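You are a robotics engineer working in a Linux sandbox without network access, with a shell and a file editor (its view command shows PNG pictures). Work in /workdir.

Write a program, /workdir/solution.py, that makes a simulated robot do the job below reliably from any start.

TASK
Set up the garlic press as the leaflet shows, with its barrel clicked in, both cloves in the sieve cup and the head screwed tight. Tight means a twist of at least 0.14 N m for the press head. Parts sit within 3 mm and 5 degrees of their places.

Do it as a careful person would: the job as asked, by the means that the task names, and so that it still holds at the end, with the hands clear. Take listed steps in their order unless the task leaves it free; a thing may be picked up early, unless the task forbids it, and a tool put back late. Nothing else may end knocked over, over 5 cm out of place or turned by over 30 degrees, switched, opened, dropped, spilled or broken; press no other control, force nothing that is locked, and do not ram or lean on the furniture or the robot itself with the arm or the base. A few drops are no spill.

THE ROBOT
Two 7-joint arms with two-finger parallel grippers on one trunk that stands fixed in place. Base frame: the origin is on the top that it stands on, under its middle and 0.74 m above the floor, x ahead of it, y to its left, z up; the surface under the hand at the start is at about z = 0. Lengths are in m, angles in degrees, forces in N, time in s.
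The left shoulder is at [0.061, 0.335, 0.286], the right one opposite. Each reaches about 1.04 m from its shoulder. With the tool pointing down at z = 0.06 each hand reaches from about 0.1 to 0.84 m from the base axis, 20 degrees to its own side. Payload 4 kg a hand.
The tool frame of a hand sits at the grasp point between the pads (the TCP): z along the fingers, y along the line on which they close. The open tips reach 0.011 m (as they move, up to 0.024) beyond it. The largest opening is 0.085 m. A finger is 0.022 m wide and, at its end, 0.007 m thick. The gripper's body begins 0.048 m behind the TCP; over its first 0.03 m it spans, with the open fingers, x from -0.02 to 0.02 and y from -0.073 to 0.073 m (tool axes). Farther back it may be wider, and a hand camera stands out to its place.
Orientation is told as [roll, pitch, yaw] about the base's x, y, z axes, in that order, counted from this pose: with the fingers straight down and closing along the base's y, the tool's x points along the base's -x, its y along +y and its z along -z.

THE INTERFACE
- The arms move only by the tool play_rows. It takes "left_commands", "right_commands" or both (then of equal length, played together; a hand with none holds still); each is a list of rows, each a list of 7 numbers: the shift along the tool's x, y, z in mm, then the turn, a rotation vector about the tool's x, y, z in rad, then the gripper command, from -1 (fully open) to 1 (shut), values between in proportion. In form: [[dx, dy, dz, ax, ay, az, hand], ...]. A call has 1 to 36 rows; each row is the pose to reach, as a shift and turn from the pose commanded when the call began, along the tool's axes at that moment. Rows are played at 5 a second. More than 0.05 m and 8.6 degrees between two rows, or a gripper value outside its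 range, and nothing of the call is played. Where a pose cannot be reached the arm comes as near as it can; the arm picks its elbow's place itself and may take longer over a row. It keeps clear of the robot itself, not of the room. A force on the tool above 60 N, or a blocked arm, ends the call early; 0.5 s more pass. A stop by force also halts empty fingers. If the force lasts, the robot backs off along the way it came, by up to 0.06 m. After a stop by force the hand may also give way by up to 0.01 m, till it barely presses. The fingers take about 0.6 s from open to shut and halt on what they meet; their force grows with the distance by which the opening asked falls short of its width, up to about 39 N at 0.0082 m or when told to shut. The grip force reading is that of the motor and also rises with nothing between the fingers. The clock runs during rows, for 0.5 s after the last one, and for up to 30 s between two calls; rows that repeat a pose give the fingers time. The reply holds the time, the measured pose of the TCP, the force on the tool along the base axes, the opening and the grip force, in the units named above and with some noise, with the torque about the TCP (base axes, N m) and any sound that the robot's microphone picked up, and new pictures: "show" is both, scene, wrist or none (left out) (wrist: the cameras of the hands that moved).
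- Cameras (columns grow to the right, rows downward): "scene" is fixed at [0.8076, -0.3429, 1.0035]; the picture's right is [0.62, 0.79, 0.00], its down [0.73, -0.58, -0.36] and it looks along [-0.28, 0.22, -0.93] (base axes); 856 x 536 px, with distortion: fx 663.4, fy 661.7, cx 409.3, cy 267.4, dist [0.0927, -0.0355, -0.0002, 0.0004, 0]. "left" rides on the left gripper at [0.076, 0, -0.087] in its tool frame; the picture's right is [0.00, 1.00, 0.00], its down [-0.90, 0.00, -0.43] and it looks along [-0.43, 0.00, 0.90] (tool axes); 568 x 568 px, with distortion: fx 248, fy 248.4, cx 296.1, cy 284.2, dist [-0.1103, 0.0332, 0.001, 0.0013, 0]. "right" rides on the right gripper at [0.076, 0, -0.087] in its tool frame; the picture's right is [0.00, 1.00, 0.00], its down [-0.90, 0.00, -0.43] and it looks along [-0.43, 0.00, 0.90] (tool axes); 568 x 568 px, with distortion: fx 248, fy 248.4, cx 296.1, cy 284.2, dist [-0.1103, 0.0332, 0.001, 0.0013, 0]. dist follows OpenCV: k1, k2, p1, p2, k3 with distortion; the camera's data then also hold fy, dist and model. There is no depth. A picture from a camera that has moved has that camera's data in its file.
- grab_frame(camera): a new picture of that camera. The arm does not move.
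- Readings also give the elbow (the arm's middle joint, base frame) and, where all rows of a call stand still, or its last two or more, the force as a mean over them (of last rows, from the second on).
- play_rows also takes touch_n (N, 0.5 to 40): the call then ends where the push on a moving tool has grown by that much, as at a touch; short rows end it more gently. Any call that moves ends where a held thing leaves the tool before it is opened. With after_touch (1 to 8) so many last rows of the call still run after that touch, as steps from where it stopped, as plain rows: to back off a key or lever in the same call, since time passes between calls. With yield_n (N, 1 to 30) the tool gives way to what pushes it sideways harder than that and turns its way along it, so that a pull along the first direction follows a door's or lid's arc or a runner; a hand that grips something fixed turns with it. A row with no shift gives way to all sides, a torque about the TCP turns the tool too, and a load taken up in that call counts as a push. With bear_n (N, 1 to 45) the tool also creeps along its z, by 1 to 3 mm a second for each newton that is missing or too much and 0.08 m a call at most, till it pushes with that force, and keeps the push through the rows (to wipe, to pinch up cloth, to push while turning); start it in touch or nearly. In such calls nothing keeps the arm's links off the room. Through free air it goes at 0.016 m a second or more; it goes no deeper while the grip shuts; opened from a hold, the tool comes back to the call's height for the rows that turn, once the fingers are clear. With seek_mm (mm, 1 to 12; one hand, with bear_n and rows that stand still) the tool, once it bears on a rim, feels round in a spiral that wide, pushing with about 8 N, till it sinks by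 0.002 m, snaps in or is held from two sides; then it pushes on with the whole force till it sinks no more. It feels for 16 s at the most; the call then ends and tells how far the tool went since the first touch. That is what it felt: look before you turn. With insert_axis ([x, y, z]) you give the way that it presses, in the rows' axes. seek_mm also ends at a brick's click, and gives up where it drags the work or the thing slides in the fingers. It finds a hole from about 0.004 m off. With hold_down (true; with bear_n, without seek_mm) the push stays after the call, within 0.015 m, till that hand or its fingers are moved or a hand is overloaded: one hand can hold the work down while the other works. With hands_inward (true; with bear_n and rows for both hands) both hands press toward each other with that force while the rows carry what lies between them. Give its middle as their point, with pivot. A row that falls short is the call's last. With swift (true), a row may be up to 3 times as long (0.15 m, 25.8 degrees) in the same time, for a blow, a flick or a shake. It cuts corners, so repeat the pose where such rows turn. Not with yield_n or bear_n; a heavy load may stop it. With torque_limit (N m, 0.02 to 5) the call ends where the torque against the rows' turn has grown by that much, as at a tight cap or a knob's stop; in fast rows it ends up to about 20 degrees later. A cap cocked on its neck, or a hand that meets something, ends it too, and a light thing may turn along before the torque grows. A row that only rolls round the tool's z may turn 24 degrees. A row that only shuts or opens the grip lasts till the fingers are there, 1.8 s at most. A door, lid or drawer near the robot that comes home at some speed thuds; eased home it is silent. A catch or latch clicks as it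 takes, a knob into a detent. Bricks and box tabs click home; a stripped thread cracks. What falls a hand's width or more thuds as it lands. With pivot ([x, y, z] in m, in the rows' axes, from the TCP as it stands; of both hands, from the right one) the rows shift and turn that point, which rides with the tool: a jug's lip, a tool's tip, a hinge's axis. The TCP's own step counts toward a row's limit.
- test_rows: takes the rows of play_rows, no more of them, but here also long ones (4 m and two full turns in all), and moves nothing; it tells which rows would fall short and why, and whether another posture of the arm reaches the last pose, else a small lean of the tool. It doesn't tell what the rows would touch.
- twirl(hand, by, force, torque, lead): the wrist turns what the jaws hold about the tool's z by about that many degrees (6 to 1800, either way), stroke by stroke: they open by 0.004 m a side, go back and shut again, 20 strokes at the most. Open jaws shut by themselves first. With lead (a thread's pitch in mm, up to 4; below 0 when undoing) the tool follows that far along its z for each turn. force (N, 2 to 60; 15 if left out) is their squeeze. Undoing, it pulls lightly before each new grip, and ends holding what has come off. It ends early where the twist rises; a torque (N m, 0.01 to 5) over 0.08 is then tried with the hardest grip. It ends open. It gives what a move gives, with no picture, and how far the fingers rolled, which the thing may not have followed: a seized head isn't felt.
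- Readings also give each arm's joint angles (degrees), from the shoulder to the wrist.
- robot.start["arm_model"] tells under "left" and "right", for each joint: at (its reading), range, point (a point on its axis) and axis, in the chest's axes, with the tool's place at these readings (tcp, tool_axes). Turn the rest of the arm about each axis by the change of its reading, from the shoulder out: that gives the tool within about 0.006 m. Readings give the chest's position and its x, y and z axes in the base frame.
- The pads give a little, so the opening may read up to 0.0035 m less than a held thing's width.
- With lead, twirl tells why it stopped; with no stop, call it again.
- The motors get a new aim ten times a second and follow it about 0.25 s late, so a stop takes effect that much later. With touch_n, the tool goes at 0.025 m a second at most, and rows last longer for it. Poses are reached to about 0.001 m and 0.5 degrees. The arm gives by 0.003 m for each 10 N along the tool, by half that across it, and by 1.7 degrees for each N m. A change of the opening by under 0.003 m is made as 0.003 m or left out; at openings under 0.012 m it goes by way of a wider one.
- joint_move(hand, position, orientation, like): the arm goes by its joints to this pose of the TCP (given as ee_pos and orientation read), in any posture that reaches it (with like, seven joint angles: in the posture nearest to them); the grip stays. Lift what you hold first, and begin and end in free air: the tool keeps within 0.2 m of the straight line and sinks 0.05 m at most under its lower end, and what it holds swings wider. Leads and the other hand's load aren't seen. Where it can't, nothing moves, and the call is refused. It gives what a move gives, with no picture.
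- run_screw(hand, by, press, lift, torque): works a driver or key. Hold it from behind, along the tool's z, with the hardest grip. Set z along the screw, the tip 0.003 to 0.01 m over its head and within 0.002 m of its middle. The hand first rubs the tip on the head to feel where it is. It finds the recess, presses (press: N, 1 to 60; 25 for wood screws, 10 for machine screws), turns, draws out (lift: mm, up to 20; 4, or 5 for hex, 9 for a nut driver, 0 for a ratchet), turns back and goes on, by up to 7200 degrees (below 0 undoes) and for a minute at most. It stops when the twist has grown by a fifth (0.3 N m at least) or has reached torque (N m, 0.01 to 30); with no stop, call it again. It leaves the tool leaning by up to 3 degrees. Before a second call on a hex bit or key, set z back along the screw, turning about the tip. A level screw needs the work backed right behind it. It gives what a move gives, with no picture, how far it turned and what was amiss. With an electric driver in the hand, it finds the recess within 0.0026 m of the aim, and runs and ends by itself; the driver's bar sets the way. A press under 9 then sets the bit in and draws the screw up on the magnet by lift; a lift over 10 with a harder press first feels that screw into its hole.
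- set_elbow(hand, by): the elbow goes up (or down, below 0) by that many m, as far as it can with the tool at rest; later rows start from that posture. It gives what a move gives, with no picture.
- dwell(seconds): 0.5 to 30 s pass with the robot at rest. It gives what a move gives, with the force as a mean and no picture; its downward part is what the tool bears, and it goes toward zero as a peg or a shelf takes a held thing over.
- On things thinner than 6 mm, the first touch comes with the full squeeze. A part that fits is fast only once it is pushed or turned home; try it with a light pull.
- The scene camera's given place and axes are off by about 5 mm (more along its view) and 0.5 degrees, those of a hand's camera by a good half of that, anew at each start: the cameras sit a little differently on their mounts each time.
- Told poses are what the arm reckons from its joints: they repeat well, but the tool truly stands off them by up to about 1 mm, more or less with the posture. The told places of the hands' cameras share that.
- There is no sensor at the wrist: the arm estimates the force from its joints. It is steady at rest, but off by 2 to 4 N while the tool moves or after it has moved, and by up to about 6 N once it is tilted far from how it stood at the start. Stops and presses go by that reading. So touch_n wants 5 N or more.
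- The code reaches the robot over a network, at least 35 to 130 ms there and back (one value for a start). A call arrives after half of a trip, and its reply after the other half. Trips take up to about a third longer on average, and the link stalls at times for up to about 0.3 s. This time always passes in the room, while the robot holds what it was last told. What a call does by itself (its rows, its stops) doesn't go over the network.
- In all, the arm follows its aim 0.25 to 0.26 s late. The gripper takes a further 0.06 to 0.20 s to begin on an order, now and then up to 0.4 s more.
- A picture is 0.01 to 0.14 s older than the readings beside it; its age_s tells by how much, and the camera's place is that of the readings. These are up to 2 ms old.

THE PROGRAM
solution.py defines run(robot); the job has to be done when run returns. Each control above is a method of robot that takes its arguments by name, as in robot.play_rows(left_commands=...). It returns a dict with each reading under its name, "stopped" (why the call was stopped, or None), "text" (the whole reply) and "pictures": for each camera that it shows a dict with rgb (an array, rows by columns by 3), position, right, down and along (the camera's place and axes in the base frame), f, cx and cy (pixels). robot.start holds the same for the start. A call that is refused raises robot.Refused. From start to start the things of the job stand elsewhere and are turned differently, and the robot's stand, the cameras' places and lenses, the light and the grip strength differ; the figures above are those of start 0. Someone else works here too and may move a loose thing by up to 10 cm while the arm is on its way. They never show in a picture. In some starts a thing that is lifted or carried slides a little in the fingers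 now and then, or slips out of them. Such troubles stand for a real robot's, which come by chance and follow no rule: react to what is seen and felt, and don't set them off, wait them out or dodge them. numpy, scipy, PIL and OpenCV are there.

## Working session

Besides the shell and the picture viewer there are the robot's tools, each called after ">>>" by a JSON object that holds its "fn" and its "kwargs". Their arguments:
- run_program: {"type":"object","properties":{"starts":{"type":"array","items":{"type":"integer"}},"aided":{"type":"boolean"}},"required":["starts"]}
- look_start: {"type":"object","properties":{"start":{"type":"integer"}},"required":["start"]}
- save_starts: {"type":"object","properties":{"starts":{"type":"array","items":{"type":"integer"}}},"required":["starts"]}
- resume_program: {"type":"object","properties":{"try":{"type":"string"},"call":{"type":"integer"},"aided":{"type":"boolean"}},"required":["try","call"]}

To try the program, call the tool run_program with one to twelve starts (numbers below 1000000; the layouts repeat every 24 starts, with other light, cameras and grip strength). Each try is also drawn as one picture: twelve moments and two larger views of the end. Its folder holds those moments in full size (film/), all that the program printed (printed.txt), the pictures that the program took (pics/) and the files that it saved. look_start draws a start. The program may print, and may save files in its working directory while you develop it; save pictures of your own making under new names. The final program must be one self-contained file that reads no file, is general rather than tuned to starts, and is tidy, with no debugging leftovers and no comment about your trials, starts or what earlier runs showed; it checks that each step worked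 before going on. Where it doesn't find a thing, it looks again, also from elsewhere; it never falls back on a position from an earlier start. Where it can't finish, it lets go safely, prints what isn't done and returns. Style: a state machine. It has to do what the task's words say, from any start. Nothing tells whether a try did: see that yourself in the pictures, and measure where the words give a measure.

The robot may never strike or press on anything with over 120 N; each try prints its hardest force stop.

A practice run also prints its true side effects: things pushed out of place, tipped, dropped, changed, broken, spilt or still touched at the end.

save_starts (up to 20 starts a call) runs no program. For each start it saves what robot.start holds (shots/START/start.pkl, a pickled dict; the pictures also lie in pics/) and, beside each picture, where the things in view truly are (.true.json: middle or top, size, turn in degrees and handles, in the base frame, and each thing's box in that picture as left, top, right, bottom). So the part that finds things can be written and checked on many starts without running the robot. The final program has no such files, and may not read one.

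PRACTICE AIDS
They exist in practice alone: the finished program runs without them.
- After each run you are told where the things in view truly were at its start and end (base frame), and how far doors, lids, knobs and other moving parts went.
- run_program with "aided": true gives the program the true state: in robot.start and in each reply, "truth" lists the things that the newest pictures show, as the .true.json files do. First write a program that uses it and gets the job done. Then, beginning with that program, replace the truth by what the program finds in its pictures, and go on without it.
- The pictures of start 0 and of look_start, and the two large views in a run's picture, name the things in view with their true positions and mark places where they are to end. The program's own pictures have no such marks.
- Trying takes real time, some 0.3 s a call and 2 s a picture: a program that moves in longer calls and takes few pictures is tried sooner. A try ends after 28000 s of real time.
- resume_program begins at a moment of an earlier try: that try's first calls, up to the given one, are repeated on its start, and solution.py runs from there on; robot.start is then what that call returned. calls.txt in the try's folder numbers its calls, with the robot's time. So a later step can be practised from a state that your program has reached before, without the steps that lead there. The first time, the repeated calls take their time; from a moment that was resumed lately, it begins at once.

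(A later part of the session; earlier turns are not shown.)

```bash
cd /workdir && cat src/f_eyes.py src/g_plans.py
```

```text
class Eyes:
    """Takes pictures and keeps the room's record of the things up to date."""

    AREA = np.array([(-0.1, -0.62), (1.08, 0.6)])
    IN_HAND = np.array([0.002, 0, 0.003, 0, 0.04, 0])
    TWISTED = np.array([0.001, 0.001, 0.001, 0, 0, 0.2])
    ASKEW = np.array([0.01, 0.01, 0.005, 0.2, 0.2, 0.3])
    MOUNT_PLAY = np.array([0.004, 0.004, 0.004, 0.01, 0.01, 0.01])

    def __init__(self, robot, room):
        self.robot, self.room = robot, room

    def look(self, arm=None):
        """A new view from an arm's camera, or from the scene camera."""
        camera = arm.side if arm else "scene"
        picture = self.robot.grab_frame(camera=camera)["pictures"][camera]
        view = View(picture, arm.T @ arm.mount if arm else camera_pose(picture), self.room.screens(arm))
        view.error = (0.004 if arm.calibrated else 0.03) if arm else 0.02
        return view

    def in_front(self, thing):
        """What may hide a thing."""
        return [(t.shape, t.T, min(t.doubt, 0.003)) for t in self.room.known((thing,))
                if not t.lost and t.kind not in ("leaflet", "saucer") and not (t.seated and thing.kind == "stand")]

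    def note(self, view, thing, T):
        """Take over a pose, unless the record holds a better one that agrees with it."""
        T = self.right_way_round(view, thing, T) if thing.kind == "sieve cup" else T
        way = view.T[:3, 3] - T[:3, 3]
        doubt = view.error * np.linalg.norm(way) / max(unit(way)[2], 0.3)
        if thing.lost or doubt < 1.5 * thing.doubt or gap(thing.T, T)[0] > 2 * doubt + 0.002:
            self.room.put(thing, T, doubt)

    def right_way_round(self, view, cup, T):
        """The sieve cup has the same outline either way round; a ring of 18 holes marks its bottom.
        Where the view can't tell, the cup is taken to point as it did."""
        eye = view.T[:3, 3]
        bottom_near, mouth_near = sorted((T, T @ shift(z=cup.shape.high[2]) @ OVER), key=lambda T: (eye - T[:3, 3]) @ T[:3, 2])
        nudges = 0.0005 * np.stack(np.meshgrid(range(-3, 4), range(-3, 4), [0]), -1).reshape(-1, 1, 3)
        shades = sample(view.detail, view.project(apply(bottom_near, np.insert(ring(0.0137, 72), 2, 0, 1) + nudges)))[..., 0]
        power = np.abs(np.fft.rfft(shades) / 72) ** 2
        if np.max(power[:, 18] / (power[:, np.r_[8:15, 22:29]].mean(1) + 1e-6)) > 36:
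            return bottom_near
        end = bottom_near[:3, 3]
        facing = unit(eye - end) @ mouth_near[:3, 2]
        through = facing > 0.8 and lean(mouth_near) > 45        # holes that show the table hardly stand out
        if view.scale(end) * facing > 550 and not through and view.shows(end[None], self.in_front(cup))[0]:
            return mouth_near
        before = UP if cup.T is None else cup.T[:3, 2]
        return max((bottom_near, mouth_near), key=lambda T: T[:3, 2] @ (before + 0.1 * UP))

    def follow(self, view, thing):
        """Look for a thing where the record has it. True: it is there. False: it is gone.
        None: this view can't tell."""
        scale, screens = view.scale(thing.middle()), self.in_front(thing)
        if scale * thing.shape.radius < 8 or thing.shape.radius < 0.05 and not view.shows(thing.middle()[None])[0]:
            return None
        reach = np.clip(scale * (thing.doubt + 0.003) + view.error * view.focal[0], 4, 20)
        found = fit([view], self.room.parts(thing), thing.T, screens=screens, reach=reach)[0]
        if found.match < 0.43 and found.firm < 0.3 or likeness(view, thing.shape, found.T, screens=screens)[0] < 0.15:
            return False if found.seen > 0.7 else None
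        if found.seen < 0.4:    # too little to measure by, but it may bear the record out
            return True if found.merit > 0.8 and gap(found.T, thing.T)[0] < 0.004 else None
        self.note(view, thing, found.T)
        return True

    def search(self, view, wanted):
        """Look all over a view for lost things. The best fits claim their places first."""
        leaflet = self.room.things["leaflet"]
        if leaflet in wanted:
            found = find_leaflet(view, self.AREA)
            if found.merit > 0.33 and found.match > 0.4 and found.seen > 0.4:
                self.note(view, leaflet, found.T)
                view.screen(leaflet.shape, found.T, 0.01)
        for tints in (("green", "pale"), ("steel", "brass"), ("garlic",)):
            finds = [(*find, thing) for thing in wanted if thing.shape.tint in tints for find in self.finds(view, thing)]
            for _, T, thing in sorted(finds, key=lambda find: -find[0]):
                middle = apply(T, thing.shape.middle[None])[0]
                refuted = sum(np.linalg.norm(middle - place) < 0.03 for place in thing.ghosts)
                if thing.lost and refuted < (1 if view.error > 0.01 else 2) and self.room.has_room(thing, T):
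                    self.note(view, thing, T)

    def finds(self, view, thing):
        """The poses at which a view may show a thing, each after its merit. One that has fallen
        may rest in any way, also askew on something."""
        screens, askew = self.in_front(thing), thing.upset and view.error < 0.01
        rests = [(R, period) for R, period in RESTS[thing.kind] if thing.upset or abs(lean(R) - thing.rest) < 35]
        within = thing.shape.radius * (0.9 if thing.upset else 0.6)
        starts = [T for height, area in self.room.supports(thing, self.AREA)
                  for place in seeds(view, thing.shape, area, height) if self.room.rests_at(thing, place, height)
                  for T in guesses(view, thing.shape, rests, place, within, height, screens)]
        if askew and thing.T is not None:
            starts += [raised(thing.T, rise) for rise in (0, 0.007, 0.014, 0.028)]
        for T in starts:
            for spread, prior in [(ON_TABLE, 1.0)] + [(self.ASKEW, 0.6)] * askew:
                reach = max(3, view.scale(T[:3, 3]) * thing.shape.radius / 7)
                found = fit([view], [(thing.shape, FLAT)], T, spread, screens=screens, reach=reach)[0]
                if found.match > (0.38 if thing.upset else 0.46) and found.seen > 0.45:
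                    alike = likeness(view, thing.shape, found.T, screens=screens)[0]
                    prior *= found.firm * alike if thing.upset else 1.0 if abs(lean(T) - thing.rest) < 8 else 0.5
                    if alike * (found.firm if thing.upset else 1.0) > 0.21:
                        yield prior * found.match ** 2 * (alike * found.merit) ** 0.5, found.T

    def update(self, view, wanted=None):
        """Check all things against a view; look anew for those that are lost and for the wanted one.
        Returns the things that the view shows."""
        loose = [t for t in self.room.loose() if t.kind != "leaflet" or t.lost]
        seen = {t: self.follow(view, t) for t in loose if not t.lost and t is not wanted}
        missing = [t for t in loose if t.lost or seen.get(t) is False or t is wanted]
        places = {t: t.middle() for t in missing if not t.lost}
        for thing in missing:
            thing.lost = True
        self.search(view, missing)
        for thing, place in places.items():
            if thing.lost or np.linalg.norm(thing.middle() - place) > 0.04:
                thing.ghosts.append(place)
        return [t for t in loose if seen.get(t) or t in missing and not t.lost]

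    def in_hand(self, view, arm, twisted=False):
        """Whether the held thing is seen between the pads. Notes if it has slid down and tipped
        there or, while it is being `twisted`, has stayed behind them."""
        thing = arm.load
        if thing.kind == "clove":
            return True
        if twisted:
            starts, spread = arm.T @ turn(2, np.arange(0, -50, -8)) @ arm.hold, self.TWISTED
        else:
            starts, spread = [raised(thing.T, -drop) for drop in (0, 0.004, 0.009)], self.IN_HAND
            starts += [*(arm.T @ turn(1, [-10, 10]) @ arm.hold)]
        parts, screens = [(thing.shape, FLAT)], self.in_front(thing)
        found = max((fit([view], parts, T, spread, arm.T, screens, 6)[0] for T in starts), key=lambda f: f.merit)
        unmoved = fit([view], parts, thing.T, np.zeros(6), arm.T, screens, 0)[0]
        seen = max(found.match, unmoved.match) > 0.38
        if seen and (twisted or unmoved.merit < 0.7 * found.merit):
            arm.hold, thing.T = inv(arm.T) @ found.T, found.T
        return seen

    def calibrate(self, arm, views):
        """Work out how the camera sits on its mount, from views of the stand."""
        stand = self.room.things["stand"]
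        found, correction = fit(views, self.room.parts(stand), stand.T, reach=14, play=self.MOUNT_PLAY)
        if found.match < 0.5:
            raise Trouble("the views of the stand don't agree")
        arm.mount, arm.calibrated = arm.mount @ correction, True
        self.room.put(stand, found.T, 0.001)
        for view in views:
            view.T, view.error = view.T @ correction, 0.004
            self.update(view)

    def measure_leaflet(self, view):
        leaflet = self.room.things["leaflet"]
        view.screens = [screen for screen in view.screens if screen[0] is not leaflet.shape]
        found = fit([view], self.room.parts(leaflet), leaflet.T, screens=self.in_front(leaflet), reach=14)[0]
        if found.match > 0.75 and found.seen > 0.3:
            self.room.put(leaflet, found.T, 0.004)

    def garlic(self, view):
        """The share of the sieve cup's mouth through which garlic is seen."""
        mouth = np.c_[np.vstack([ring(r / 1000, 4 * r) for r in range(1, 18, 2)]), np.full(324, 0.044)]
        return sample(view.tints["olive"], view.project(apply(self.room.things["sieve cup"].T, mouth))).mean()

    def is_in_place(self, view, part):
        """Whether a seated part is seen where the record has it."""
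        found = fit([view], [(part.shape, FLAT)], part.T, screens=self.in_front(part), reach=5)[0]
        distance, angle = gap(found.T, part.T)
        return found.match > 0.45 and distance < 0.003 and (angle < 5 or part.kind != "yoke")


# ----------------------------------------------------------------------------
# Grips, and plans to take a part to its seat
# ----------------------------------------------------------------------------

# For each part, the height of its origin over the table: where it first meets the press,
# where the fingers let it go, and where it ends.
Seat = namedtuple("Seat", "entry release home spins")
ANY_SPIN, BOTH_WAYS = np.arange(0, 360, 15), np.array([0, 180])
SEATS = {"catch cup": Seat(0.021, 0.015, 0.015, ANY_SPIN), "yoke": Seat(0.093, 0.075, 0.075, BOTH_WAYS),
         "barrel": Seat(0.080, 0.058, 0.058, ANY_SPIN), "sieve cup": Seat(0.116, 0.088, 0.061, ANY_SPIN),
         "clove": Seat(0.123, 0.122, 0.070, ANY_SPIN), "head": Seat(0.116, 0.109, 0.105, BOTH_WAYS)}

# `at` is the tool's pose in the part's frame, good under each of the `spins` about the part's z.
Grip = namedtuple("Grip", "at width opening spins seats cost")


def make_grip(kind, tip, tilt, width, spins, seats, cost=0.0, spare=16, turned=FLAT):
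    """A grip with the middle of the fingertips at `tip` (mm), leaning about the closing line."""
    at = backed(shift(*np.array(tip) / 1000) @ turned @ turn(1, tilt) @ TOOL_DOWN, finger_reach(width / 1000))
    opening = min(width + spare, 85)
    points = np.vstack([hand_points(round(width + 3))] + [hand_points(round(opening)) - back * UP for back in (0, 0.015)])
    clear = distances(SHAPES[kind], FLAT, apply(turn(2, spins) @ at, points)).min(1) > 0.0002
    return Grip(at, width / 1000, opening / 1000, np.array(spins)[clear], seats, cost + 0.5 * bool(tilt) + (tilt / 90) ** 2)


def round_grips(kind, width, level, tilts, seats_up_to=-1, cost=0.0):
    """Grips across a round part; the pads reach down (from below: up) to the level."""
    for tilt in tilts:
        sine = math.sin(math.radians(tilt))
        tip = (-8 * sine, 0, level + 11 * abs(sine) * (1 if abs(tilt) <= 90 else -1))
        yield make_grip(kind, tip, tilt, width, ANY_SPIN, abs(tilt) <= seats_up_to, cost)


def end_grip(kind, length):
    """A grip from end to end, for a part that has rolled up against something."""
    return make_grip(kind, (0, -4, length / 2), 0, length, ANY_SPIN, False, 2.0, turned=turn(0, 90))


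@lru_cache(None)
def grips(kind):
    above, below = np.arange(-90, 91, 15), np.r_[105:181:15, -165:-104:15]
    if kind == "catch cup":
        found = [*round_grips(kind, 53, 13, above, 30), *round_grips(kind, 53, 28, below)]
    elif kind == "sieve cup":
        found = [*round_grips(kind, 40, 30, above, 45), *round_grips(kind, 40, 20, below), end_grip(kind, 44)]
    elif kind == "barrel":
        found = [*round_grips(kind, 46.6, 27.5, above, 0), *round_grips(kind, 58, 35, below), end_grip(kind, 58)]
    elif kind == "head":
        found = [make_grip(kind, (0, 0, 4.8), 0, 54, BOTH_WAYS, True),
                 *round_grips(kind, 25.2, 16.5, (45, 60, 75, 90, -60, -75, -90)),
                 *round_grips(kind, 54, 17, below, cost=0.5), *round_grips(kind, 54, -3, (75, 90, -75, -90), cost=0.5)]
    elif kind == "yoke":
        found = []
        for tilt in range(-60, 61, 15):
            sine, cosine = math.sin(math.radians(tilt)), math.cos(math.radians(tilt))
            along, level = -11 * np.sign(tilt) * cosine, -3.5 + 11 * abs(sine)
            found.append(make_grip(kind, (along, 0, level), tilt, 72, BOTH_WAYS, abs(tilt) <= 30))
            for end in (1, -1):
                found.append(make_grip(kind, (54 * end + along, 0, level), tilt, 32, BOTH_WAYS, abs(tilt) <= 15, 1.5))
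    else:
        found = [make_grip(kind, (-3, 0, level + 6 * abs(math.sin(math.radians(tilt)))), tilt, 14.5, BOTH_WAYS, True,
                           cost + (abs(about) + abs(roll)) / 20, 9, turn(2, about) @ turn(0, roll))
                 for level, cost in ((-5, 0.0), (-4, 0.5), (-3, 1.3), (-1, 3.0)) for tilt in range(-60, 61, 15)
                 for about, roll in ((0, 0), (20, 0), (-20, 0), (0, 20), (0, -20), (0, 35), (0, -35))]
    return [grip for grip in found if len(grip.spins)]


@lru_cache(None)
def hooks():
    """Ways to put the shut fingers into the yoke's hexagon."""
    angles = np.radians(np.arange(-45, 46, 15))
    return [make_grip("yoke", (-11 * np.sign(a) * math.cos(a), 0, -3 + 11 * abs(math.sin(a))), math.degrees(a), 0, ANY_SPIN,
                      False, spare=0) for a in angles]


def jaw_points(grip):
    """Points on the gripper both open and closed on the part."""
    closed = tool_points(grip.width)
    return np.vstack([tool_points(grip.opening), closed[closed[:, 2] > 0.005]])


def over_table(shape, grip, side):
    """Whether the hand keeps off the table when the part rests on it with its axis at that lean."""
    tool = shape.resting(turn(1, side), (0, 0)) @ grip.at
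    return lean(tool) > 95 and apply(tool, jaw_points(grip))[:, 2].min() > 0.0005


def upright_leans(kind):
    """The leans at which a part may be let go and then stands upright."""
    return (0, -15, 15, -30, 30) if kind == "head" else (0,)


def seating_grips(kind):
    return [grip for grip in grips(kind) if grip.seats]


@lru_cache(None)
def standing_grips(kind):
    """The grips with which a part can be stood on the table."""
    return [grip for grip in grips(kind) if any(over_table(SHAPES[kind], grip, side) for side in upright_leans(kind))]


def settled(shape, T):
    """How a part ends up that is let go on the table at a pose: from a small lean it tips upright."""
    R = pose(T[:3, :3])
    if lean(R) < 45:
        R = twist(np.r_[0, 0, 0, math.radians(lean(R)) * unit(np.cross(R[:3, 2], UP))]) @ R
    return shape.resting(R, apply(T, shape.middle[None])[0])


# `hold` is the part's pose in the tool frame; `target` is where the part is to be put.
Pick = namedtuple("Pick", "cost arm grip hold hover")
Place = namedtuple("Place", "cost target hover seats")


class Planner:
    """Chooses an arm and a grip, and where to put a part down if it needs another grip."""

    APPROACH = 0.09
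    LIFT = 0.035

    def __init__(self, room):
        self.room = room
        self.failed = []        # tool poses at which something went wrong

    def shunned(self, tools):
        """What it costs to set out again for poses like those at which something went wrong."""
        return sum(2 * np.exp(-np.sum(((tools - T) * [1.5, 1.5, 1.5, 15]) ** 2, (-2, -1))) for T in self.failed)

    def picks(self, arm, part, allowed):
        """For each grip the best way for an arm to take the part with it, the best first."""
        room, tools, costs, used, served = self.room, [], [], [], set()
        for grip in allowed:
            poses = part.T @ turn(2, grip.spins) @ grip.at
            poses = poses[(lean(poses) > 95) & (np.abs(poses[:, 2, 1]) < 0.72)]
            gaps = room.tool_gaps(poses, jaw_points(grip), (part,)) if len(poses) else np.zeros(0)
            for T, clearance in zip(poses[gaps > 0.0005], gaps[gaps > 0.0005]):
                tools.append(T)
                used.append(grip)
                costs.append(grip.cost + ((180 - lean(T)) / 60) ** 2 + 6 * T[2, 1] ** 2 + max(0, 1 - clearance / 0.008)
                             + self.shunned(backed(T, self.APPROACH)))
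        for cost, number, q in room.postures(arm, np.array(tools), arm.q, np.array(costs), (part,)) if tools else ():
            T, grip = tools[number], used[number]
            if id(grip) in served:
                continue
            way = arm.chain.follow(q, backed(T, self.APPROACH))
            if (room.is_clear(arm, way, tool_points(grip.opening), 0.0, (part,))
                    and room.is_clear(arm, arm.chain.follow(q, raised(T, self.LIFT)), tool_points(grip.width), 0.0, (part,))):
                served.add(id(grip))
                yield Pick(cost, arm, grip, inv(T) @ part.T, way[-1])

    def places(self, part, pick, targets, costs, rise, seats):
        """Those of the targets that the arm can lower the held part to from `rise` above, the best first."""
        room, arm, grip, tools = self.room, pick.arm, pick.grip, targets @ inv(pick.hold)
        gaps = room.tool_gaps(tools, jaw_points(grip), (part,))
        good = np.flatnonzero(gaps > 0.0003)
        costs = costs + np.maximum(0, 1 - gaps / 0.008) + 0.5 * (tools[:, 2, 0] < -0.3) + self.shunned(raised(tools, rise))
        for cost, number, q in room.postures(arm, tools[good], pick.hover, costs[good], (part,), True) if len(good) else ():
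            T = tools[good[number]]
            way = arm.chain.follow(q, raised(T, rise))
            if (room.is_clear(arm, way, tool_points(grip.width), 0.0, (part,))
                    and room.is_clear(arm, arm.chain.follow(q, backed(T, 0.06)), tool_points(grip.opening), 0.0, (part,))
                    and (not seats or part.kind not in ("barrel", "head") or self.can_spin(arm, part, q))):
                yield Place(cost, targets[good[number]], way[-1], seats)

    def can_spin(self, arm, part, q):
        """Whether the wrist is free to turn as far as this part needs."""
        T, points, wound = arm.chain.forward(q[None])[0][0], tool_points(WIDE), arm.chain.wound(q)
        turns = (150 - wound, -110 - wound) if part.kind == "head" else (math.copysign(70, -wound),)
        return all(self.room.is_clear(arm, arm.chain.follow(q, *(T @ turn(2, np.linspace(0, by, 5)))),
                                      points[points[:, 2] < 0], 0.0, (part,)) for by in turns)

    def at_seat(self, part, pick):
        seat = SEATS[part.kind]
        targets = self.room.things["stand"].T @ shift(z=seat.release) @ turn(2, seat.spins)
        rise = max(seat.entry, 0.09) + 0.025 - seat.release
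        return next(self.places(part, pick, targets, np.zeros(len(targets)), rise, True), None)

    def on_table(self, part, pick, attitudes, then=None):
        """A free spot to put the part down at in one of the attitudes, given with their costs,
        and where it can be taken again with one of the grips `then`."""
        spots = self.room.free_spots(part)
        for R, extra in attitudes if spots else ():
            poses = np.array([part.shape.resting(turn(2, yaw) @ R, spot) for spot, _ in spots for yaw in ANY_SPIN])
            costs = np.repeat([cost + extra for _, cost in spots], len(ANY_SPIN))
            for place in islice(self.places(part, pick, poses, costs, self.LIFT, False), 0, 40, 4):
                if then is None or self.can_take(part, settled(part.shape, place.target), then):
                    return place
        return None

    def can_take(self, part, T, allowed, to_seat=False):
        """Whether an arm could take the part with one of these grips if it were at T."""
        now, part.T = part.T, T
        possible = any(not to_seat or self.at_seat(part, pick)
                       for arm in self.room.arms for pick in islice(self.picks(arm, part, allowed), 2))
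        part.T = now
        return possible

    def leaning(self, part, pick, sides):
        """The attitudes, with their costs, in which the held part leans that far about the closing line."""
        closing = turn(2, 90 - heading(inv(pick.hold)[:3, 1]))
        grip = pick.grip._replace(at=closing @ inv(pick.hold))
        return [(turn(1, side) @ closing, abs(side) / 10) for side in sides if over_table(part.shape, grip, side)]

    def upright(self, part, pick):
        return self.on_table(part, pick, self.leaning(part, pick, upright_leans(part.kind)), seating_grips(part.kind))

    def lying(self, part, pick):
        side = lean(RESTS[part.kind][1][0])
        attitudes = [(pose(part.T[:3, :3]), 0.0)] if 45 < lean(part.T) < 135 else self.leaning(part, pick, (side, -side))
        return self.on_table(part, pick, attitudes, standing_grips(part.kind))

    def dragged(self, part, pick):
        """A place to which the hooked part can be drawn over the table, and from which it can be taken."""
        room, arm, tool = self.room, pick.arm, part.T @ inv(pick.hold)
        inward, rim = heading((0.4, 0) - part.T[:2, 3]), part.shape.skin(0.009)
        for distance in (0.1, 0.16, 0.22):
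            for aside in (0, -20, 20, -40, 40, -60, 60):
                step = distance * turn(2, inward + aside)[:3, 0]
                swept = apply(part.T, rim) + np.linspace(0, 1, 12)[:, None, None] * step
                gaps = np.min([distances(shape, T, swept).min(1) - doubt for shape, T, doubt in room.obstacles((part,))], 0)
                end = shift(*step) @ tool
                if (gaps.min() > min(gaps[0] - 0.002, 0.02)
                        and room.is_clear(arm, arm.chain.follow(pick.hover, tool, end, backed(end, 0.06)), tool_points(0), 0.0, (part,))
                        and self.can_take(part, shift(*step * (1 - 0.025 / distance)) @ part.T, seating_grips(part.kind), True)):
                    return Place(10 * distance, shift(*step) @ part.T, None, False)
        return None

    def outlook(self, arm, point, distance, slant=0, axis=UP, unlike=()):
        """A posture in which the arm's camera sees a point from about that far and at about that
        slant to an axis, with the hand turned unlike in the given poses; and its cost."""
        room, points = self.room, tool_points(arm.opening)
        turns = np.array([turn(2, yaw) @ turn(1, pitch) @ TOOL_DOWN
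                          for yaw in ANY_SPIN for pitch in (-10, 5, -25, 20, -40, 35, 50, 65)])
        sight = turn(1, -12)[:3, 2]
        tools = np.vstack([shift(*point) @ turns @ shift(*(-far * sight - arm.mount[:3, 3]))
                           for far in (distance, distance + 0.06)])
        eyes = (tools @ arm.mount)[:, :3, 3]
        costs = ((np.degrees(np.arccos(np.abs(unit(eyes - point) @ axis))) - slant) / 25) ** 2 + np.repeat([0, 1], len(turns))
        costs += self.shunned(tools)
        for T in unlike:
            costs += 6 * np.maximum(0, tools[:, :3, 1] @ T[:3, 1])
        screens = [(shape, T, 0.03) for shape, T, _ in room.screens()[:-2]]
        good = np.flatnonzero(room.tool_gaps(tools, points) > 0.025)
        for cost, number, q in room.postures(arm, tools[good], arm.q, costs[good]):
            eye = eyes[good[number]]
            if not hidden(point + 0.07 * unit(eye - point)[None], eye, screens)[0]:
                return cost, q
        return np.inf, None

    def plan(self, part, extra, aside=False):
        """The pick and the place: at the seat if that can be done, else drawn nearer or upright on a handy
        spot, else lying there. A seated part is only taken hold of, and one that is to go `aside` only
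        put on the table. `extra` is each arm's added cost."""
        if part.seated:
            picks = [pick for arm in self.room.arms for pick in self.picks(arm, part, seating_grips(part.kind))]
            return min(picks, key=lambda pick: pick.cost + extra[pick.arm], default=None), None
        steps = [] if aside else [(self.at_seat, seating_grips(part.kind))]
        if part.kind == "yoke" and part.T[2, 3] < 0.007 and not aside:
            steps.append((self.dragged, hooks()))
        steps.append((self.upright, standing_grips(part.kind)))
        if lean(part.T) > 45:
            steps.append((self.lying, grips(part.kind)))
        for place_for, allowed in steps:
            best = (np.inf, None, None)
            for arm in sorted(self.room.arms, key=extra.get):
                for pick in islice(self.picks(arm, part, allowed), 8):
                    if pick.cost + extra[arm] + 0.5 > best[0]:
                        break
                    place = place_for(part, pick)
                    if place and pick.cost + place.cost + extra[arm] < best[0]:
                        best = pick.cost + place.cost + extra[arm], pick, place
            if best[1]:
                return best[1:]
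        return None, None
```

```bash
cd /workdir && cat src/e_vision.py; cat dev/build.py; cat dev/devtail.py
```

```text
# ----------------------------------------------------------------------------
# Pictures
# ----------------------------------------------------------------------------

def camera_pose(picture):
    axes = np.transpose([picture["right"], picture["down"], picture["along"]])
    return pose(Rotation.from_matrix(axes).as_matrix(), picture["position"])


def ramp(x, none, full):
    return np.clip((x - none) / (full - none), 0, 1)


def doubled(v):
    """Plane vectors with their angles doubled and their lengths squared: opposite ones become the same."""
    return np.stack([v[..., 0] ** 2 - v[..., 1] ** 2, 2 * v[..., 0] * v[..., 1]], -1)


def sample(image, pixels):
    """The image's values at pixels of any array shape."""
    flat = pixels.reshape(-1, pixels.shape[-2], 2).astype(np.float32)
    values = cv2.remap(image, flat, None, cv2.INTER_LINEAR, borderMode=cv2.BORDER_REPLICATE)
    return values.reshape(pixels.shape[:-1] + image.shape[2:])


class View:
    """A picture with its camera's place and lens, and with its colours told from the table's."""

    CELL = 4
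    FAINT = 0.03

    def __init__(self, picture, T, screens):
        self.T, self.screens = T, []
        self.error = 0.0        # how far (m) a place seen 1 m away may be off
        self.focal = np.array([picture["f"], picture.get("fy", picture["f"])])
        self.centre = np.array([picture["cx"], picture["cy"]])
        self.bend = np.array(picture.get("dist", np.zeros(5)), float)
        self.rgb = picture["rgb"].astype(np.float32)
        self.size = np.array(self.rgb.shape[1::-1])
        cells = np.stack(np.meshgrid(*(np.arange(0, n, self.CELL) + 1.5 for n in self.size)), -1)
        self.spots = self.ground(cells.reshape(-1, 2)).reshape(cells.shape[:2] + (3,))
        self.free = np.ones(cells.shape[:2], bool)
        for screen in screens:
            self.screen(*screen)
        red, green, blue = np.log(cv2.GaussianBlur(self.rgb, (0, 0), 1.0) + 8).transpose(2, 0, 1)
        tone = np.dstack([(red + green + blue) / 3, red - green, green - blue])
        light, warm, yellow = (tone - self.table_tone(tone[1::self.CELL, 1::self.CELL])).transpose(2, 0, 1)
        green = ramp(warm, -0.07, -0.14) * ramp(yellow - warm, -0.02, 0.06) * ramp(light, -0.1, -0.3)
        brass = ramp(yellow, 0.25, 0.45) * ramp(warm, 0.04, 0.12)
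        olive = ramp(yellow, 0.04, 0.1) * ramp(warm, 0.03, -0.01) * (1 - green)
        pale = ramp(yellow, -0.04, -0.09) * ramp(warm, -0.2, -0.13) * (1 - green)
        dark = ramp(light, -0.45, -0.7) * (1 - green) * (1 - brass)
        self.tints = {"green": green, "brass": brass, "pale": pale, "steel": np.maximum(pale, dark),
                      "olive": olive, "garlic": olive * ramp(light, -0.9, -0.6)}
        red, green, blue = np.log(cv2.GaussianBlur(self.rgb, (0, 0), 0.7) + 30).transpose(2, 0, 1)
        self.detail = np.dstack([(red + green + blue) / 3, red - green, green - blue])
        self.table = ramp(np.hypot(warm, yellow), 0.12, 0.06) * ramp(light, -1.2, -0.8)

    def screen(self, *screen):
        """Take note of something that stands before the table."""
        self.screens.append(screen)
        self.free[self.free] = ~hidden(self.spots[self.free], self.T[:3, 3], [screen])

    def table_tone(self, tone):
        """The commonest colour of what lies flat before the robot."""
        ahead = np.all(np.abs(self.spots[..., :2] - (0.45, 0)) < (0.5, 0.4), -1)
        tones = tone[self.free & ahead] if np.sum(self.free & ahead) > 200 else tone.reshape(-1, 3)
        tones = tones[(tones[:, 1] > -0.03) & (tones[:, 2] > 0)]
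        return np.median(tones, 0)

    def project(self, points, T=None):
        T = self.T if T is None else T
        local = (points - T[:3, 3]) @ T[:3, :3]
        x, y = np.moveaxis(local[..., :2] / np.maximum(local[..., 2:], 1e-4), -1, 0)
        k1, k2, p1, p2, k3 = self.bend
        r = np.minimum(x * x + y * y, 6)
        radial = 1 + r * (k1 + r * (k2 + r * k3))
        return self.centre + self.focal * np.stack([x * radial + 2 * p1 * x * y + p2 * (r + 2 * x * x),
                                                    y * radial + 2 * p2 * x * y + p1 * (r + 2 * y * y)], -1)

    def ground(self, pixels, height=0.0):
        """Where the rays of pixels meet a level plane."""
        flat = cv2.undistortPointsIter(((pixels - self.centre) / self.focal)[:, None], np.eye(3), self.bend,
                                       None, None, (cv2.TERM_CRITERIA_COUNT, 15, 0))[:, 0]
        rays = unit(np.c_[flat, np.ones(len(flat))]) @ self.T[:3, :3].T
        return self.T[:3, 3] + rays * (self.T[2, 3] - height) / np.maximum(-rays[:, 2:], 0.05)

    def frames(self, pixels, border=3):
        return np.all((pixels > border) & (pixels < self.size - 1 - border), -1)

    def open_at(self, pixels):
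        """Which pixels lie in the picture and show the table or something on it."""
        cells = np.clip(pixels // self.CELL, 0, np.array(self.free.shape[::-1]) - 1).astype(int)
        return self.frames(pixels) & self.free[cells[..., 1], cells[..., 0]]

    def shows(self, points, screens=()):
        """Which points lie in the picture with nothing before them."""
        return self.frames(self.project(points)) & ~hidden(points, self.T[:3, 3], [*self.screens, *screens])

    def scale(self, point):
        """Pixels for each metre at a point."""
        return self.focal[0] / np.linalg.norm(point - self.T[:3, 3])

    def across(self, points, directions, T=None):
        """The pixels of edge points and the edges' normals there."""
        pixels = self.project(points, T)
        return pixels, unit(self.project(points + 0.0005 * directions, T) - pixels)[:, ::-1] * [-1, 1]

    def nearest_edges(self, pixels, normals, reach):
        """For each pixel, how far along its normal the likeliest edge lies, and how clear (0 to 1) it is."""
        steps = np.arange(-reach - 1, reach + 1.1, 0.5)
        line = pixels[:, None] + steps[:, None] * normals[:, None]
        beside = 1.2 * normals[:, None, ::-1] * [-1, 1]
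        values = sum(sample(self.detail, line + k * beside) for k in (-1, 0, 1)) / 3
        slope = np.linalg.norm(values[:, 2:] - values[:, :-2], axis=2)
        before, here, after = slope[:, :-2], slope[:, 1:-1], slope[:, 2:]
        aligned = ramp(np.sum(unit(sample(self.grain(1), line[:, 2:-2])) * doubled(normals)[:, None], 2), 0.5, 0.85)
        clear = here ** 2 / (here ** 2 + self.FAINT ** 2) * ((here >= before) & (here > after)) * aligned
        best = np.arange(len(pixels)), np.argmax(clear * here ** 0.25 * np.exp(-(steps[2:-2] / reach) ** 2), 1)
        between_steps = 0.25 * (after - before)[best] / np.maximum((2 * here - before - after)[best], 1e-6)
        return steps[2:-2][best[1]] + np.clip(between_steps, -0.25, 0.25), clear[best]

    @lru_cache(8)
    def grain(self, blur):
        """The edges at a coarseness: their clearness times the cosine and sine of twice their angle."""
        smooth = cv2.GaussianBlur(self.detail, (0, 0), blur / 2)
        dx, dy = (cv2.Sobel(smooth, -1, *order, scale=max(1, blur / 2) / 8) for order in ((1, 0), (0, 1)))
        edges = doubled(np.stack([dx, dy], -1)).sum(2)
        return edges / (np.linalg.norm(edges, axis=2, keepdims=True) + (1.5 * self.FAINT) ** 2)


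# ----------------------------------------------------------------------------
# Measuring and finding things
# ----------------------------------------------------------------------------

# `match` is the share of the edges that the picture bears out, and `firm` that share in the worst direction.
Fit = namedtuple("Fit", "T match firm seen merit")
ON_TABLE = np.array([0.02, 0.02, 0, 0, 0, 0.3])
CAMERA_PLAY = np.array([0.0004, 0.0004, 0.0004, 0.001, 0.001, 0.001])


def outline(view, parts, T, screens=()):
    """The edges of rigidly joined parts, given as (shape, pose), that a view shows: points and
    directions in the frame T, and what share of the edges facing the camera they are."""
    eye = apply(inv(T), view.T[None, :3, 3])[0]
    spacing = max(3 / view.scale(T[:3, 3]), parts[0][0].radius / 40)
    lines = []
    for number, (shape, at) in enumerate(parts):
        points, directions = shape.edges(apply(inv(at), eye[None])[0], spacing)
        points = apply(at, points)
        seen = ~hidden(points, eye, [(*part, 0.0) for part in parts[:number] + parts[number + 1:]])
        lines.append((points[seen], directions[seen] @ at[:3, :3].T))
    points, directions = (np.vstack(column) for column in zip(*lines))
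    seen = view.shows(apply(T, points), screens)
    return points[seen], directions[seen], np.average(seen, weights=np.linalg.norm(directions, axis=1)), spacing


def fit(views, parts, T, spread=ON_TABLE, about=None, screens=(), reach=8, play=CAMERA_PLAY):
    """Move the pose T till the parts' edges lie on those in the views. `spread` says how far
    it may go along and about the axes of the frame `about`; `play` says the same of the
    camera on its mount. Returns the fit and the camera's correction."""
    about = shift(*apply(T, parts[0][0].middle[None])[0]) if about is None else about
    limits = np.r_[spread, play]
    unknown = np.flatnonzero(limits)
    x = np.zeros(12)

    def placed(x):
        return about @ twist(x[:6]) @ inv(about) @ T

    slack = max(0.8, 0.0005 * views[0].scale(about[:3, 3])) * (1.4 if parts[0][0].tint == "steel" else 1.0)
    for round_, reach in enumerate(np.maximum(reach * np.array([1, 1, 0.7, 0.45, 0, 0, 0]), slack * np.array([3, 3, 3, 3, 3, 2.5, 2]))):
        if round_ % 3 == 0:
            lines = [outline(view, parts, placed(x), screens) for view in views]
            if min(len(line[0]) for line in lines) < 6:
                return Fit(T, 0.0, 0.0, 0.0, 0.0), np.eye(4)
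        nudged = [x + 1e-5 * np.eye(12)[i] for i in unknown]
        slopes, facing, misses, clear = [], [], [], []
        for view, (points, directions, _, _) in zip(views, lines):
            now = placed(x)
            pixels, normals = view.across(apply(now, points), directions @ now[:3, :3].T, view.T @ twist(x[6:]))
            moved = np.array([view.project(apply(placed(y), points), view.T @ twist(y[6:])) for y in nudged])
            slopes.append(np.sum((moved - pixels) * normals, 2).T / 1e-5 * limits[unknown])
            for column, values in zip((facing, misses, clear), (normals, *view.nearest_edges(pixels, normals, reach))):
                column.append(values)
        slopes, facing, misses, clear = (np.concatenate(column) for column in (slopes, facing, misses, clear))
        step, off = np.zeros(len(unknown)), x[unknown] / limits[unknown]
        for _ in range(4):
            weights = clear / (1 + ((misses - slopes @ step) / (0.35 * reach)) ** 2) ** 2 / reach ** 2
            step = np.linalg.solve((slopes.T * weights) @ slopes + np.eye(len(unknown)), slopes.T @ (weights * misses) - off)
        x[unknown] += step * limits[unknown]
    support = clear * ramp(np.abs(misses), 2 * slack, slack)
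    sure = np.linalg.norm(np.vstack([line[1] for line in lines]), axis=1)
    merit = sure @ (support - 0.25) * lines[0][3] / parts[0][0].radius
    ways = (facing @ ring(1.0, 24).T) ** 4
    firm = np.min(support @ ways / (ways.sum(0) + 1e-9))
    return Fit(placed(x), sure @ support / sure.sum(), firm, min(line[2] for line in lines), merit), twist(x[6:])


def seeds(view, shape, area, height, count=4):
    """The places in an area that look most like a patch of the shape's tint and size on the table."""
    tint, cell = shape.tint, max(0.002, shape.radius / 8)
    xs, ys = (np.arange(low, high, cell) for low, high in zip(*area))
    height += shape.thickness * (0.95 if tint == "steel" else 0.5)
    grid = np.stack(np.meshgrid(xs, ys, [height]), -1)[:, :, 0]
    pixels = view.project(grid)
    free = view.open_at(pixels) & ((grid - view.T[:3, 3]) @ view.T[:3, 2] > 0.02)
    inside, width = sample(view.tints[tint], pixels) * free, shape.radius / cell
    promise = cv2.GaussianBlur(inside, (0, 0), 0.4 * width) - 1.2 * cv2.GaussianBlur(inside, (0, 0), 1.3 * width)
    promise *= cv2.GaussianBlur(sample(view.table, pixels) * free + 0.15, (0, 0), 1.3 * width)
    peaks = (promise > 0.015) & (promise >= cv2.dilate(promise, np.ones((int(width) + 1,) * 2)))
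    return grid[peaks][np.argsort(-promise[peaks])[:count]]


@lru_cache(None)
def painted(shape):
    """Points on the shape where it has its main tint, and the normals there."""
    points = shape.skin(shape.radius / 10)
    points = points[Shape(shape.solids[0]).distance(points) < 0.002]
    points = points[np.random.default_rng(0).permutation(len(points))[:240]]
    return points + 0.0005 * shape.normals(points), shape.normals(points)


def likeness(view, shape, T, shifts=np.zeros((1, 3)), screens=()):
    """For each shift of a pose, how well (0 to 1) the shape's tint is seen on it and not round it."""
    tint, eye = view.tints[shape.tint], apply(inv(T), view.T[None, :3, 3])[0]
    points, normals = painted(shape)
    shown = ~shape.hides(points, eye, -0.0002)
    if shape.tint == "steel":     # an outer face that mirrors the table has the table's colour
        rays = unit(points - eye)
        mirrored = rays - 2 * np.sum(rays * normals, 1, keepdims=True) * normals
        shown &= (mirrored @ T[2, :3] > 0.1) | (np.sum(points[:, :2] * normals[:, :2], 1) < -0.005)
    corners, ways = apply(T, shape.points), ring(1.0, 24)
    outermost = corners[np.argmax(view.project(corners) @ ways.T, 0)]
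    around = view.project(outermost + shifts[:, None]) + ways * (2 + 0.1 * shape.radius * view.scale(T[:3, 3]))
    spill = np.mean(sample(tint, around) * view.open_at(around), 1)
    points = apply(T, points[shown])
    points = points[view.shows(points, screens)]
    if not len(points):
        return 0 * spill
    return np.sum(sample(tint, view.project(points + shifts[:, None])), 1) / max(len(points), 0.3 * shown.sum()) * (1 - spill)


def guesses(view, shape, rests, place, within, height, screens):
    """The likeliest rough poses of a thing that rests in one of these ways within some distance of a place."""
    step = max(shape.radius / 14, 1.2 / view.scale(place))
    offsets = step * np.arange(-round(within / step), round(within / step) + 1)
    shifts = np.stack(np.meshgrid(offsets, offsets, [0]), -1).reshape(-1, 3)
    grain = view.grain(round(1.5 * step * view.scale(place)))
    found = []
    for R, period in rests:
        tries = []
        for yaw in np.arange(0, max(period, 1), 10 if shape.radius > 0.06 else 15):
            T = shape.resting(turn(2, yaw) @ R, place, height)
            points, directions = shape.edges(apply(inv(T), view.T[None, :3, 3])[0], 2 * step)
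            points = apply(T, points)
            normals = view.across(points, directions @ T[:3, :3].T)[1]
            along = np.sum(sample(grain, view.project(points + shifts[:, None])) * doubled(normals), 2)
            sure = np.linalg.norm(directions, axis=1)
            shown = sure * view.shows(points, screens)
            score = along @ shown / max(shown.sum(), 0.6 * sure.sum()) * (0.1 + likeness(view, shape, T, shifts))
            tries.append((score.max(), shift(*shifts[score.argmax()]) @ T))
        found += sorted(tries, key=lambda t: -t[0])[:2]
    return [T for score, T in found if score > max(0.02, 0.4 * max(t[0] for t in found))]


def find_leaflet(view, area):
    """The fit of the leaflet: white paper with a green panel at its lower right, and no white round it."""
    shape = SHAPES["leaflet"]
    paper = [(x, z) for x in (-195, -70, 65, 198) for z in (15, 100, 190, 270)]
    panel = [(x, z) for x in (95, 172) for z in (22, 45, 68)]
    around = [(x, z) for x in (-235, 235) for z in (40, 150, 260)] + [(x, z) for x in (-140, 0, 140) for z in (-25, 330)]
    marks = apply(shape.solids[0].at, np.insert(np.array(paper + panel + around) / 1000, 1, 0, 1))
    groups = np.split(np.arange(len(marks)), np.cumsum([len(paper), len(panel)]))
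    signs = [cv2.blur(view.tints["pale"], (5, 5)), cv2.blur(view.tints["green"], (5, 5)), 1 - view.tints["pale"]]

    def best_of(places, yaws):
        tries = []
        for yaw in yaws:
            pixels = view.project(apply(turn(2, yaw), marks) + places[:, None])
            free = view.open_at(pixels)
            score = unit(view.T[:3, 3] - places) @ (turn(2, yaw) @ shape.solids[0].at)[:3, 1] < -0.2
            for sign, group in zip(signs, groups):
                known = free[:, group]
                score = score * (np.sum(sample(sign, pixels[:, group]) * known, 1) + 0.4) / (known.sum(1) + 2)
            tries.append((score.max(), yaw, places[score.argmax()]))
        return max(tries, key=lambda t: t[0])

    def grid(low, high, step):
        return np.stack(np.meshgrid(*(np.arange(a, b, step) for a, b in zip(low, high)), [0]), -1).reshape(-1, 3)

    _, yaw, place = best_of(grid(*area, 0.02), np.arange(0, 360, 10))
    score, yaw, place = best_of(grid(place[:2] - 0.03, place[:2] + 0.03, 0.005), yaw + np.arange(-10, 11, 2))
    found = fit([view], [(shape, FLAT)], shift(*place) @ turn(2, yaw), reach=0.02 * view.scale(place))[0]
    return found._replace(merit=score)
# build.py [final] | [resume RUN CALL [STATE] [experiment.py]]
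import glob,sys,pickle
a=sys.argv[1:]
s=''.join(open(f).read() for f in sorted(glob.glob('/workdir/src/*.py')))
if a[:1]!=['final']:
    s+=open('/workdir/dev/devtail.py').read()
if a[:1]==['stress']:
    s+=open('/workdir/dev/stress.py').read()
if a[:1]==['resume']:
    r=a[1].split('_'); d=glob.glob(f'/workdir/runs/{int(r[0]):03d}_start{r[1] if len(r)>1 else "*"}')[0]; n=int(a[2])
    want=[x for x in a[3:] if not x.endswith('.py')]
    start=pickle.load(open(d+'/calls.pkl','rb'))[0][2]
    try: snap=[x for x in pickle.load(open(d+'/snaps.pkl','rb')) if x[0]==n and (not want or x[1]==want[0])][0]
    except FileNotFoundError:
        L=pickle.load(open(d+'/looks.pkl','rb'))[n]
        for x in L['arms']: x['asked']=x['opening']
        snap=(n,'next',pickle.dumps(dict(job={},planner={},arms=L['arms'],things=L['things'])))
    s+=f"\n_RESUME = _pickle.loads({pickle.dumps(dict(start=start,n=n,state=snap[1],blob=snap[2]))!r})\n"
    for x in a[3:]:
        if x.endswith('.py'): s+=open(x).read()
    print('resume',d.split('/')[-1],n,snap[1])
open('/workdir/solution.py','w').write(s); compile(s,'s','exec'); print(len(s.splitlines()),'lines')


# ======== development only ========
import pickle as _pickle, time as _time, traceback as _tb
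_LOG = open("log.txt", "w")
_CALLS = []
_S = dict(n=0, t=0.0, job=None, truth={})
np.set_printoptions(precision=4, suppress=True, linewidth=200)
def _log(*a):
    print(f"[{_S['n']:3d} {_S['t']:6.1f}]", *a, file=_LOG, flush=True)
def _p(T):
    return f"({1000*T[0,3]:.1f},{1000*T[1,3]:.1f},{1000*T[2,3]:.1f}) lean{lean(T):.1f} yaw{heading(T[:3,0] if lean(T) < 45 else T[:3,2]):.1f}"
_NAMES={'press stand':'stand','steel catch cup':'catch cup','press yoke':'yoke','steel sieve cup':'sieve cup','brass barrel':'barrel','press head':'head','leaflet':'leaflet','white saucer':'saucer','plump garlic clove':'clove'}
def _err(thing, T=None):
    T = thing.T if T is None else T
    c = apply(T, thing.shape.middle[None])[0]
    ts = [t for t in _S['truth'] if _NAMES.get(t['name']) == thing.kind]
    if not ts: return ''
    t = min(ts, key=lambda t: np.linalg.norm(c - t['centre']))
    return f"  ERR{np.round(1000*(c-t['centre']),1)} true tilt{t['tilt']} yaw{t['yaw']}"
class _Robot:
    def __init__(s, robot):
        s.r, s.start, s.Refused = robot, _RESUME['start'] if _RESUME else robot.start, robot.Refused
        _CALLS.append(('start', {}, s.strip(s.start)))
    def strip(s, r):
        r = dict(r); r['pictures'] = {k: {a: b for a, b in v.items() if a != 'rgb'} for k, v in r.get('pictures', {}).items()}
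        return r
    def __getattr__(s, name):
        def f(**kw):
            try: r = getattr(s.r, name)(**kw)
            except s.Refused as e:
                _CALLS.append((name, kw, str(e))); _log('   REFUSED', name, e); raise
            _S['n'] += 1; _S['t'] = r.get('t', _S['t']); _CALLS.append((name, kw, s.strip(r)))
            if name == 'grab_frame':
                _S['truth'] = r.get('truth', []); _log('   pic', kw['camera'])
            else:
                side = kw.get('hand') or ('left' if 'left_commands' in kw else 'right')
                more = {k: v for k, v in kw.items() if k not in ('left_commands', 'right_commands', 'hand', 'position', 'orientation', 'like')}
                heard = [l for l in r['text'].splitlines() if 'heard' in l or 'out of reach' in l or name == 'twirl' and not l.startswith(('left', 'right', 'chest', 't:'))]
                _log('   ', name[:5], side[0], len(kw.get(side + '_commands', [])), more or '', np.round(np.array(r[side + '_ee_pos']) * 1000, 1).tolist(), r[side + '_orientation'], 'F', r[side + '_force'], 'Mz', r[side + '_moment'][2],
                     'w', r[side + '_gripper_width'], r[side + '_gripper_force'], 'q7', r[side + '_joint angles'][6], (r['stopped'] or '')[:60], *heard)
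            return r
        return f
def _wrap(cls, name, after=None, before=None):
    old = getattr(cls, name)
    def f(self, *a, **k):
        b = before(self, *a, **k) if before else None
        r = old(self, *a, **k)
        try:
            if after: after(self, r, b, *a, **k)
        except Exception as e: _log('LOGERR', name, repr(e))
        return r
    setattr(cls, name, f)
_SNAPS = []
_RESUME = None
def _freeze(job, state):
    def plain(x):
        if isinstance(x, Arm): return ('@arm', x.side)
        if isinstance(x, Thing): return ('@thing', x.name)
        if isinstance(x, tuple) and hasattr(x, '_fields'): return ('@nt', type(x).__name__, [plain(v) for v in x])
        if isinstance(x, Counter): return ('@counter', [(plain(k), v) for k, v in x.items()])
        if isinstance(x, Exception): return str(x)
        if isinstance(x, list): return [plain(v) for v in x]
        return x
    def fields(o, skip): return {k: plain(v) for k, v in o.__dict__.items() if k not in skip}
    return (_S['n'], state, _pickle.dumps(dict(
        job=fields(job, ('robot', 'arms', 'room', 'eyes', 'planner', 'things', 'stand')), planner=fields(job.planner, ('room',)),
        arms=[fields(a, ('robot', 'ear', 'chain')) for a in job.arms], things={k: fields(t, ('shape',)) for k, t in job.things.items()})))
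def _thaw(job, blob):
    d = _pickle.loads(blob)
    def live(x):
        if isinstance(x, tuple) and x and isinstance(x[0], str):
            if x[0] == '@arm': return next(a for a in job.arms if a.side == x[1])
            if x[0] == '@thing': return job.things[x[1]]
            if x[0] == '@nt': return globals()[x[1]](*[live(v) for v in x[2]])
            if x[0] == '@counter': return Counter({live(k): v for k, v in x[1]})
        return [live(v) for v in x] if isinstance(x, list) else x
    for o, f in [(job, d['job']), (job.planner, d['planner']), *zip(job.arms, d['arms']), *((job.things[k], f) for k, f in d['things'].items())]:
        o.__dict__.update({k: live(v) for k, v in f.items()})
def _state(name):
    old = getattr(Job, name)
    def f(self):
        _log('STATE', name.upper(), self.part.name if self.part else ''); _SNAPS.append(_freeze(self, name))
        try: return old(self)
        except Trouble as t:
            _log('TROUBLE', name, repr(t)); print(f"{_S['n']}:{name}: {t}"); raise
    setattr(Job, name, f)
for _s in State:
    if _s is not State.DONE: _state(_s.name.lower())
_old_fit = fit
def fit(views, parts, T, *a, **k):
    r = _old_fit(views, parts, T, *a, **k); _S['fit'] = r[0]; _S.setdefault('fits', []).append(r[0])
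    if len(views) > 1: _S['multi'] = r[0]
    return r
def _f(f): return f"m{f.match:.2f} s{f.seen:.2f} M{f.merit:.1f}"
def _clear(*a, **k): _S['fits'] = []
_wrap(Eyes, 'follow', lambda s, r, b, v, t: _S['fits'] and (r is False or t is _S['job'].part or t.kind == 'stand') and _log('      follow', t.name, r, _f(_S['fit']), _p(_S['fit'].T), f'd{1000*t.doubt:.1f}', _err(t, _S['fit'].T)), _clear)
_wrap(Eyes, 'search', lambda s, r, b, v, w, *a: [_log('      search', t.name, 'LOST' if t.lost else ''.join(_f(f) for f in _S['fits'] if f.T is t.T) + ' ' + _p(t.T) + _err(t)) for t in w], _clear)
_wrap(Eyes, 'in_hand', lambda s, r, b, v, arm, **k: _S['fits'] and _log('      in_hand', r, _f(max(_S['fits'][:-1], key=lambda f: f.merit)), _f(_S['fits'][-1]), 'vs nominal', np.round(untwist(arm.hold @ inv(_S['job'].pick.hold)) * [1000, 1000, 1000, 57.3, 57.3, 57.3], 1), _p(arm.load.T), _err(arm.load)), _clear)
_wrap(Eyes, 'calibrate', lambda s, r, b, arm, v: _log('      calibrated', np.round(untwist(inv(b) @ arm.mount) * [1000, 1000, 1000, 57.3, 57.3, 57.3], 2), _f(_S['multi'])), lambda s, arm, v: (_clear(), arm.mount)[1])
_wrap(Eyes, 'garlic', lambda s, r, b, v: _log('      garlic', round(float(r), 3)))
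_wrap(Eyes, 'is_in_place', lambda s, r, b, v, t: _log('      measure', t.name, [_f(f) + ' ' + _p(inv(t.T) @ f.T) for f in _S['fits']], _err(t)), _clear)
_wrap(Planner, 'plan', lambda s, r, b, part, e, *a: r[1] and _log('      plan', r[0].arm.side, f"w{1000*r[0].grip.width:.0f} a{180-lean(r[0].grip.at):.0f} tilt{180-lean(part.T@inv(r[0].hold)):.0f} c{r[0].cost:.1f}+{r[1].cost:.1f}", 'SEAT' if r[1].seats else 'STAGE', _p(r[1].target)))
_LOOKS = {}
def _snap(eyes, view, b, arm=None):
    _LOOKS[_S['n']] = dict(order=len(_LOOKS), side=arm.side if arm else 'scene', T=view.T.copy(), error=view.error, truth=_S['truth'],
        arms=[dict(T=a.T, q=a.q, opening=a.opening, mount=a.mount, calibrated=a.calibrated, load=a.load and a.load.name, hold=a.hold) for a in eyes.room.arms],
        things={k: dict(T=t.T, doubt=t.doubt, lost=t.lost, seated=t.seated) for k, t in eyes.room.things.items()})
_wrap(Eyes, 'look', _snap)
def run(robot):
    t0 = _time.process_time(); w0 = _time.time()
    try:
        job = _S['job'] = Job(_Robot(robot))
        if _RESUME:
            _S['n'] = _RESUME['n']; _thaw(job, _RESUME['blob']); _CALLS.extend([None] * _S['n'])
            if 'experiment' in globals(): experiment(job)
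            else: job.run(State[_RESUME['state'].upper()])
        else: job.run()
    except Exception:
        _log(_tb.format_exc()); print(_tb.format_exc()[-500:])
    finally:
        _pickle.dump(_CALLS, open('calls.pkl', 'wb')); _pickle.dump(_LOOKS, open('looks.pkl', 'wb')); _pickle.dump(_SNAPS, open('snaps.pkl', 'wb'))
        print(f"calls {_S['n']} robot {_S['t']:.0f}s cpu {_time.process_time()-t0:.0f}s wall {_time.time()-w0:.0f}s")
```

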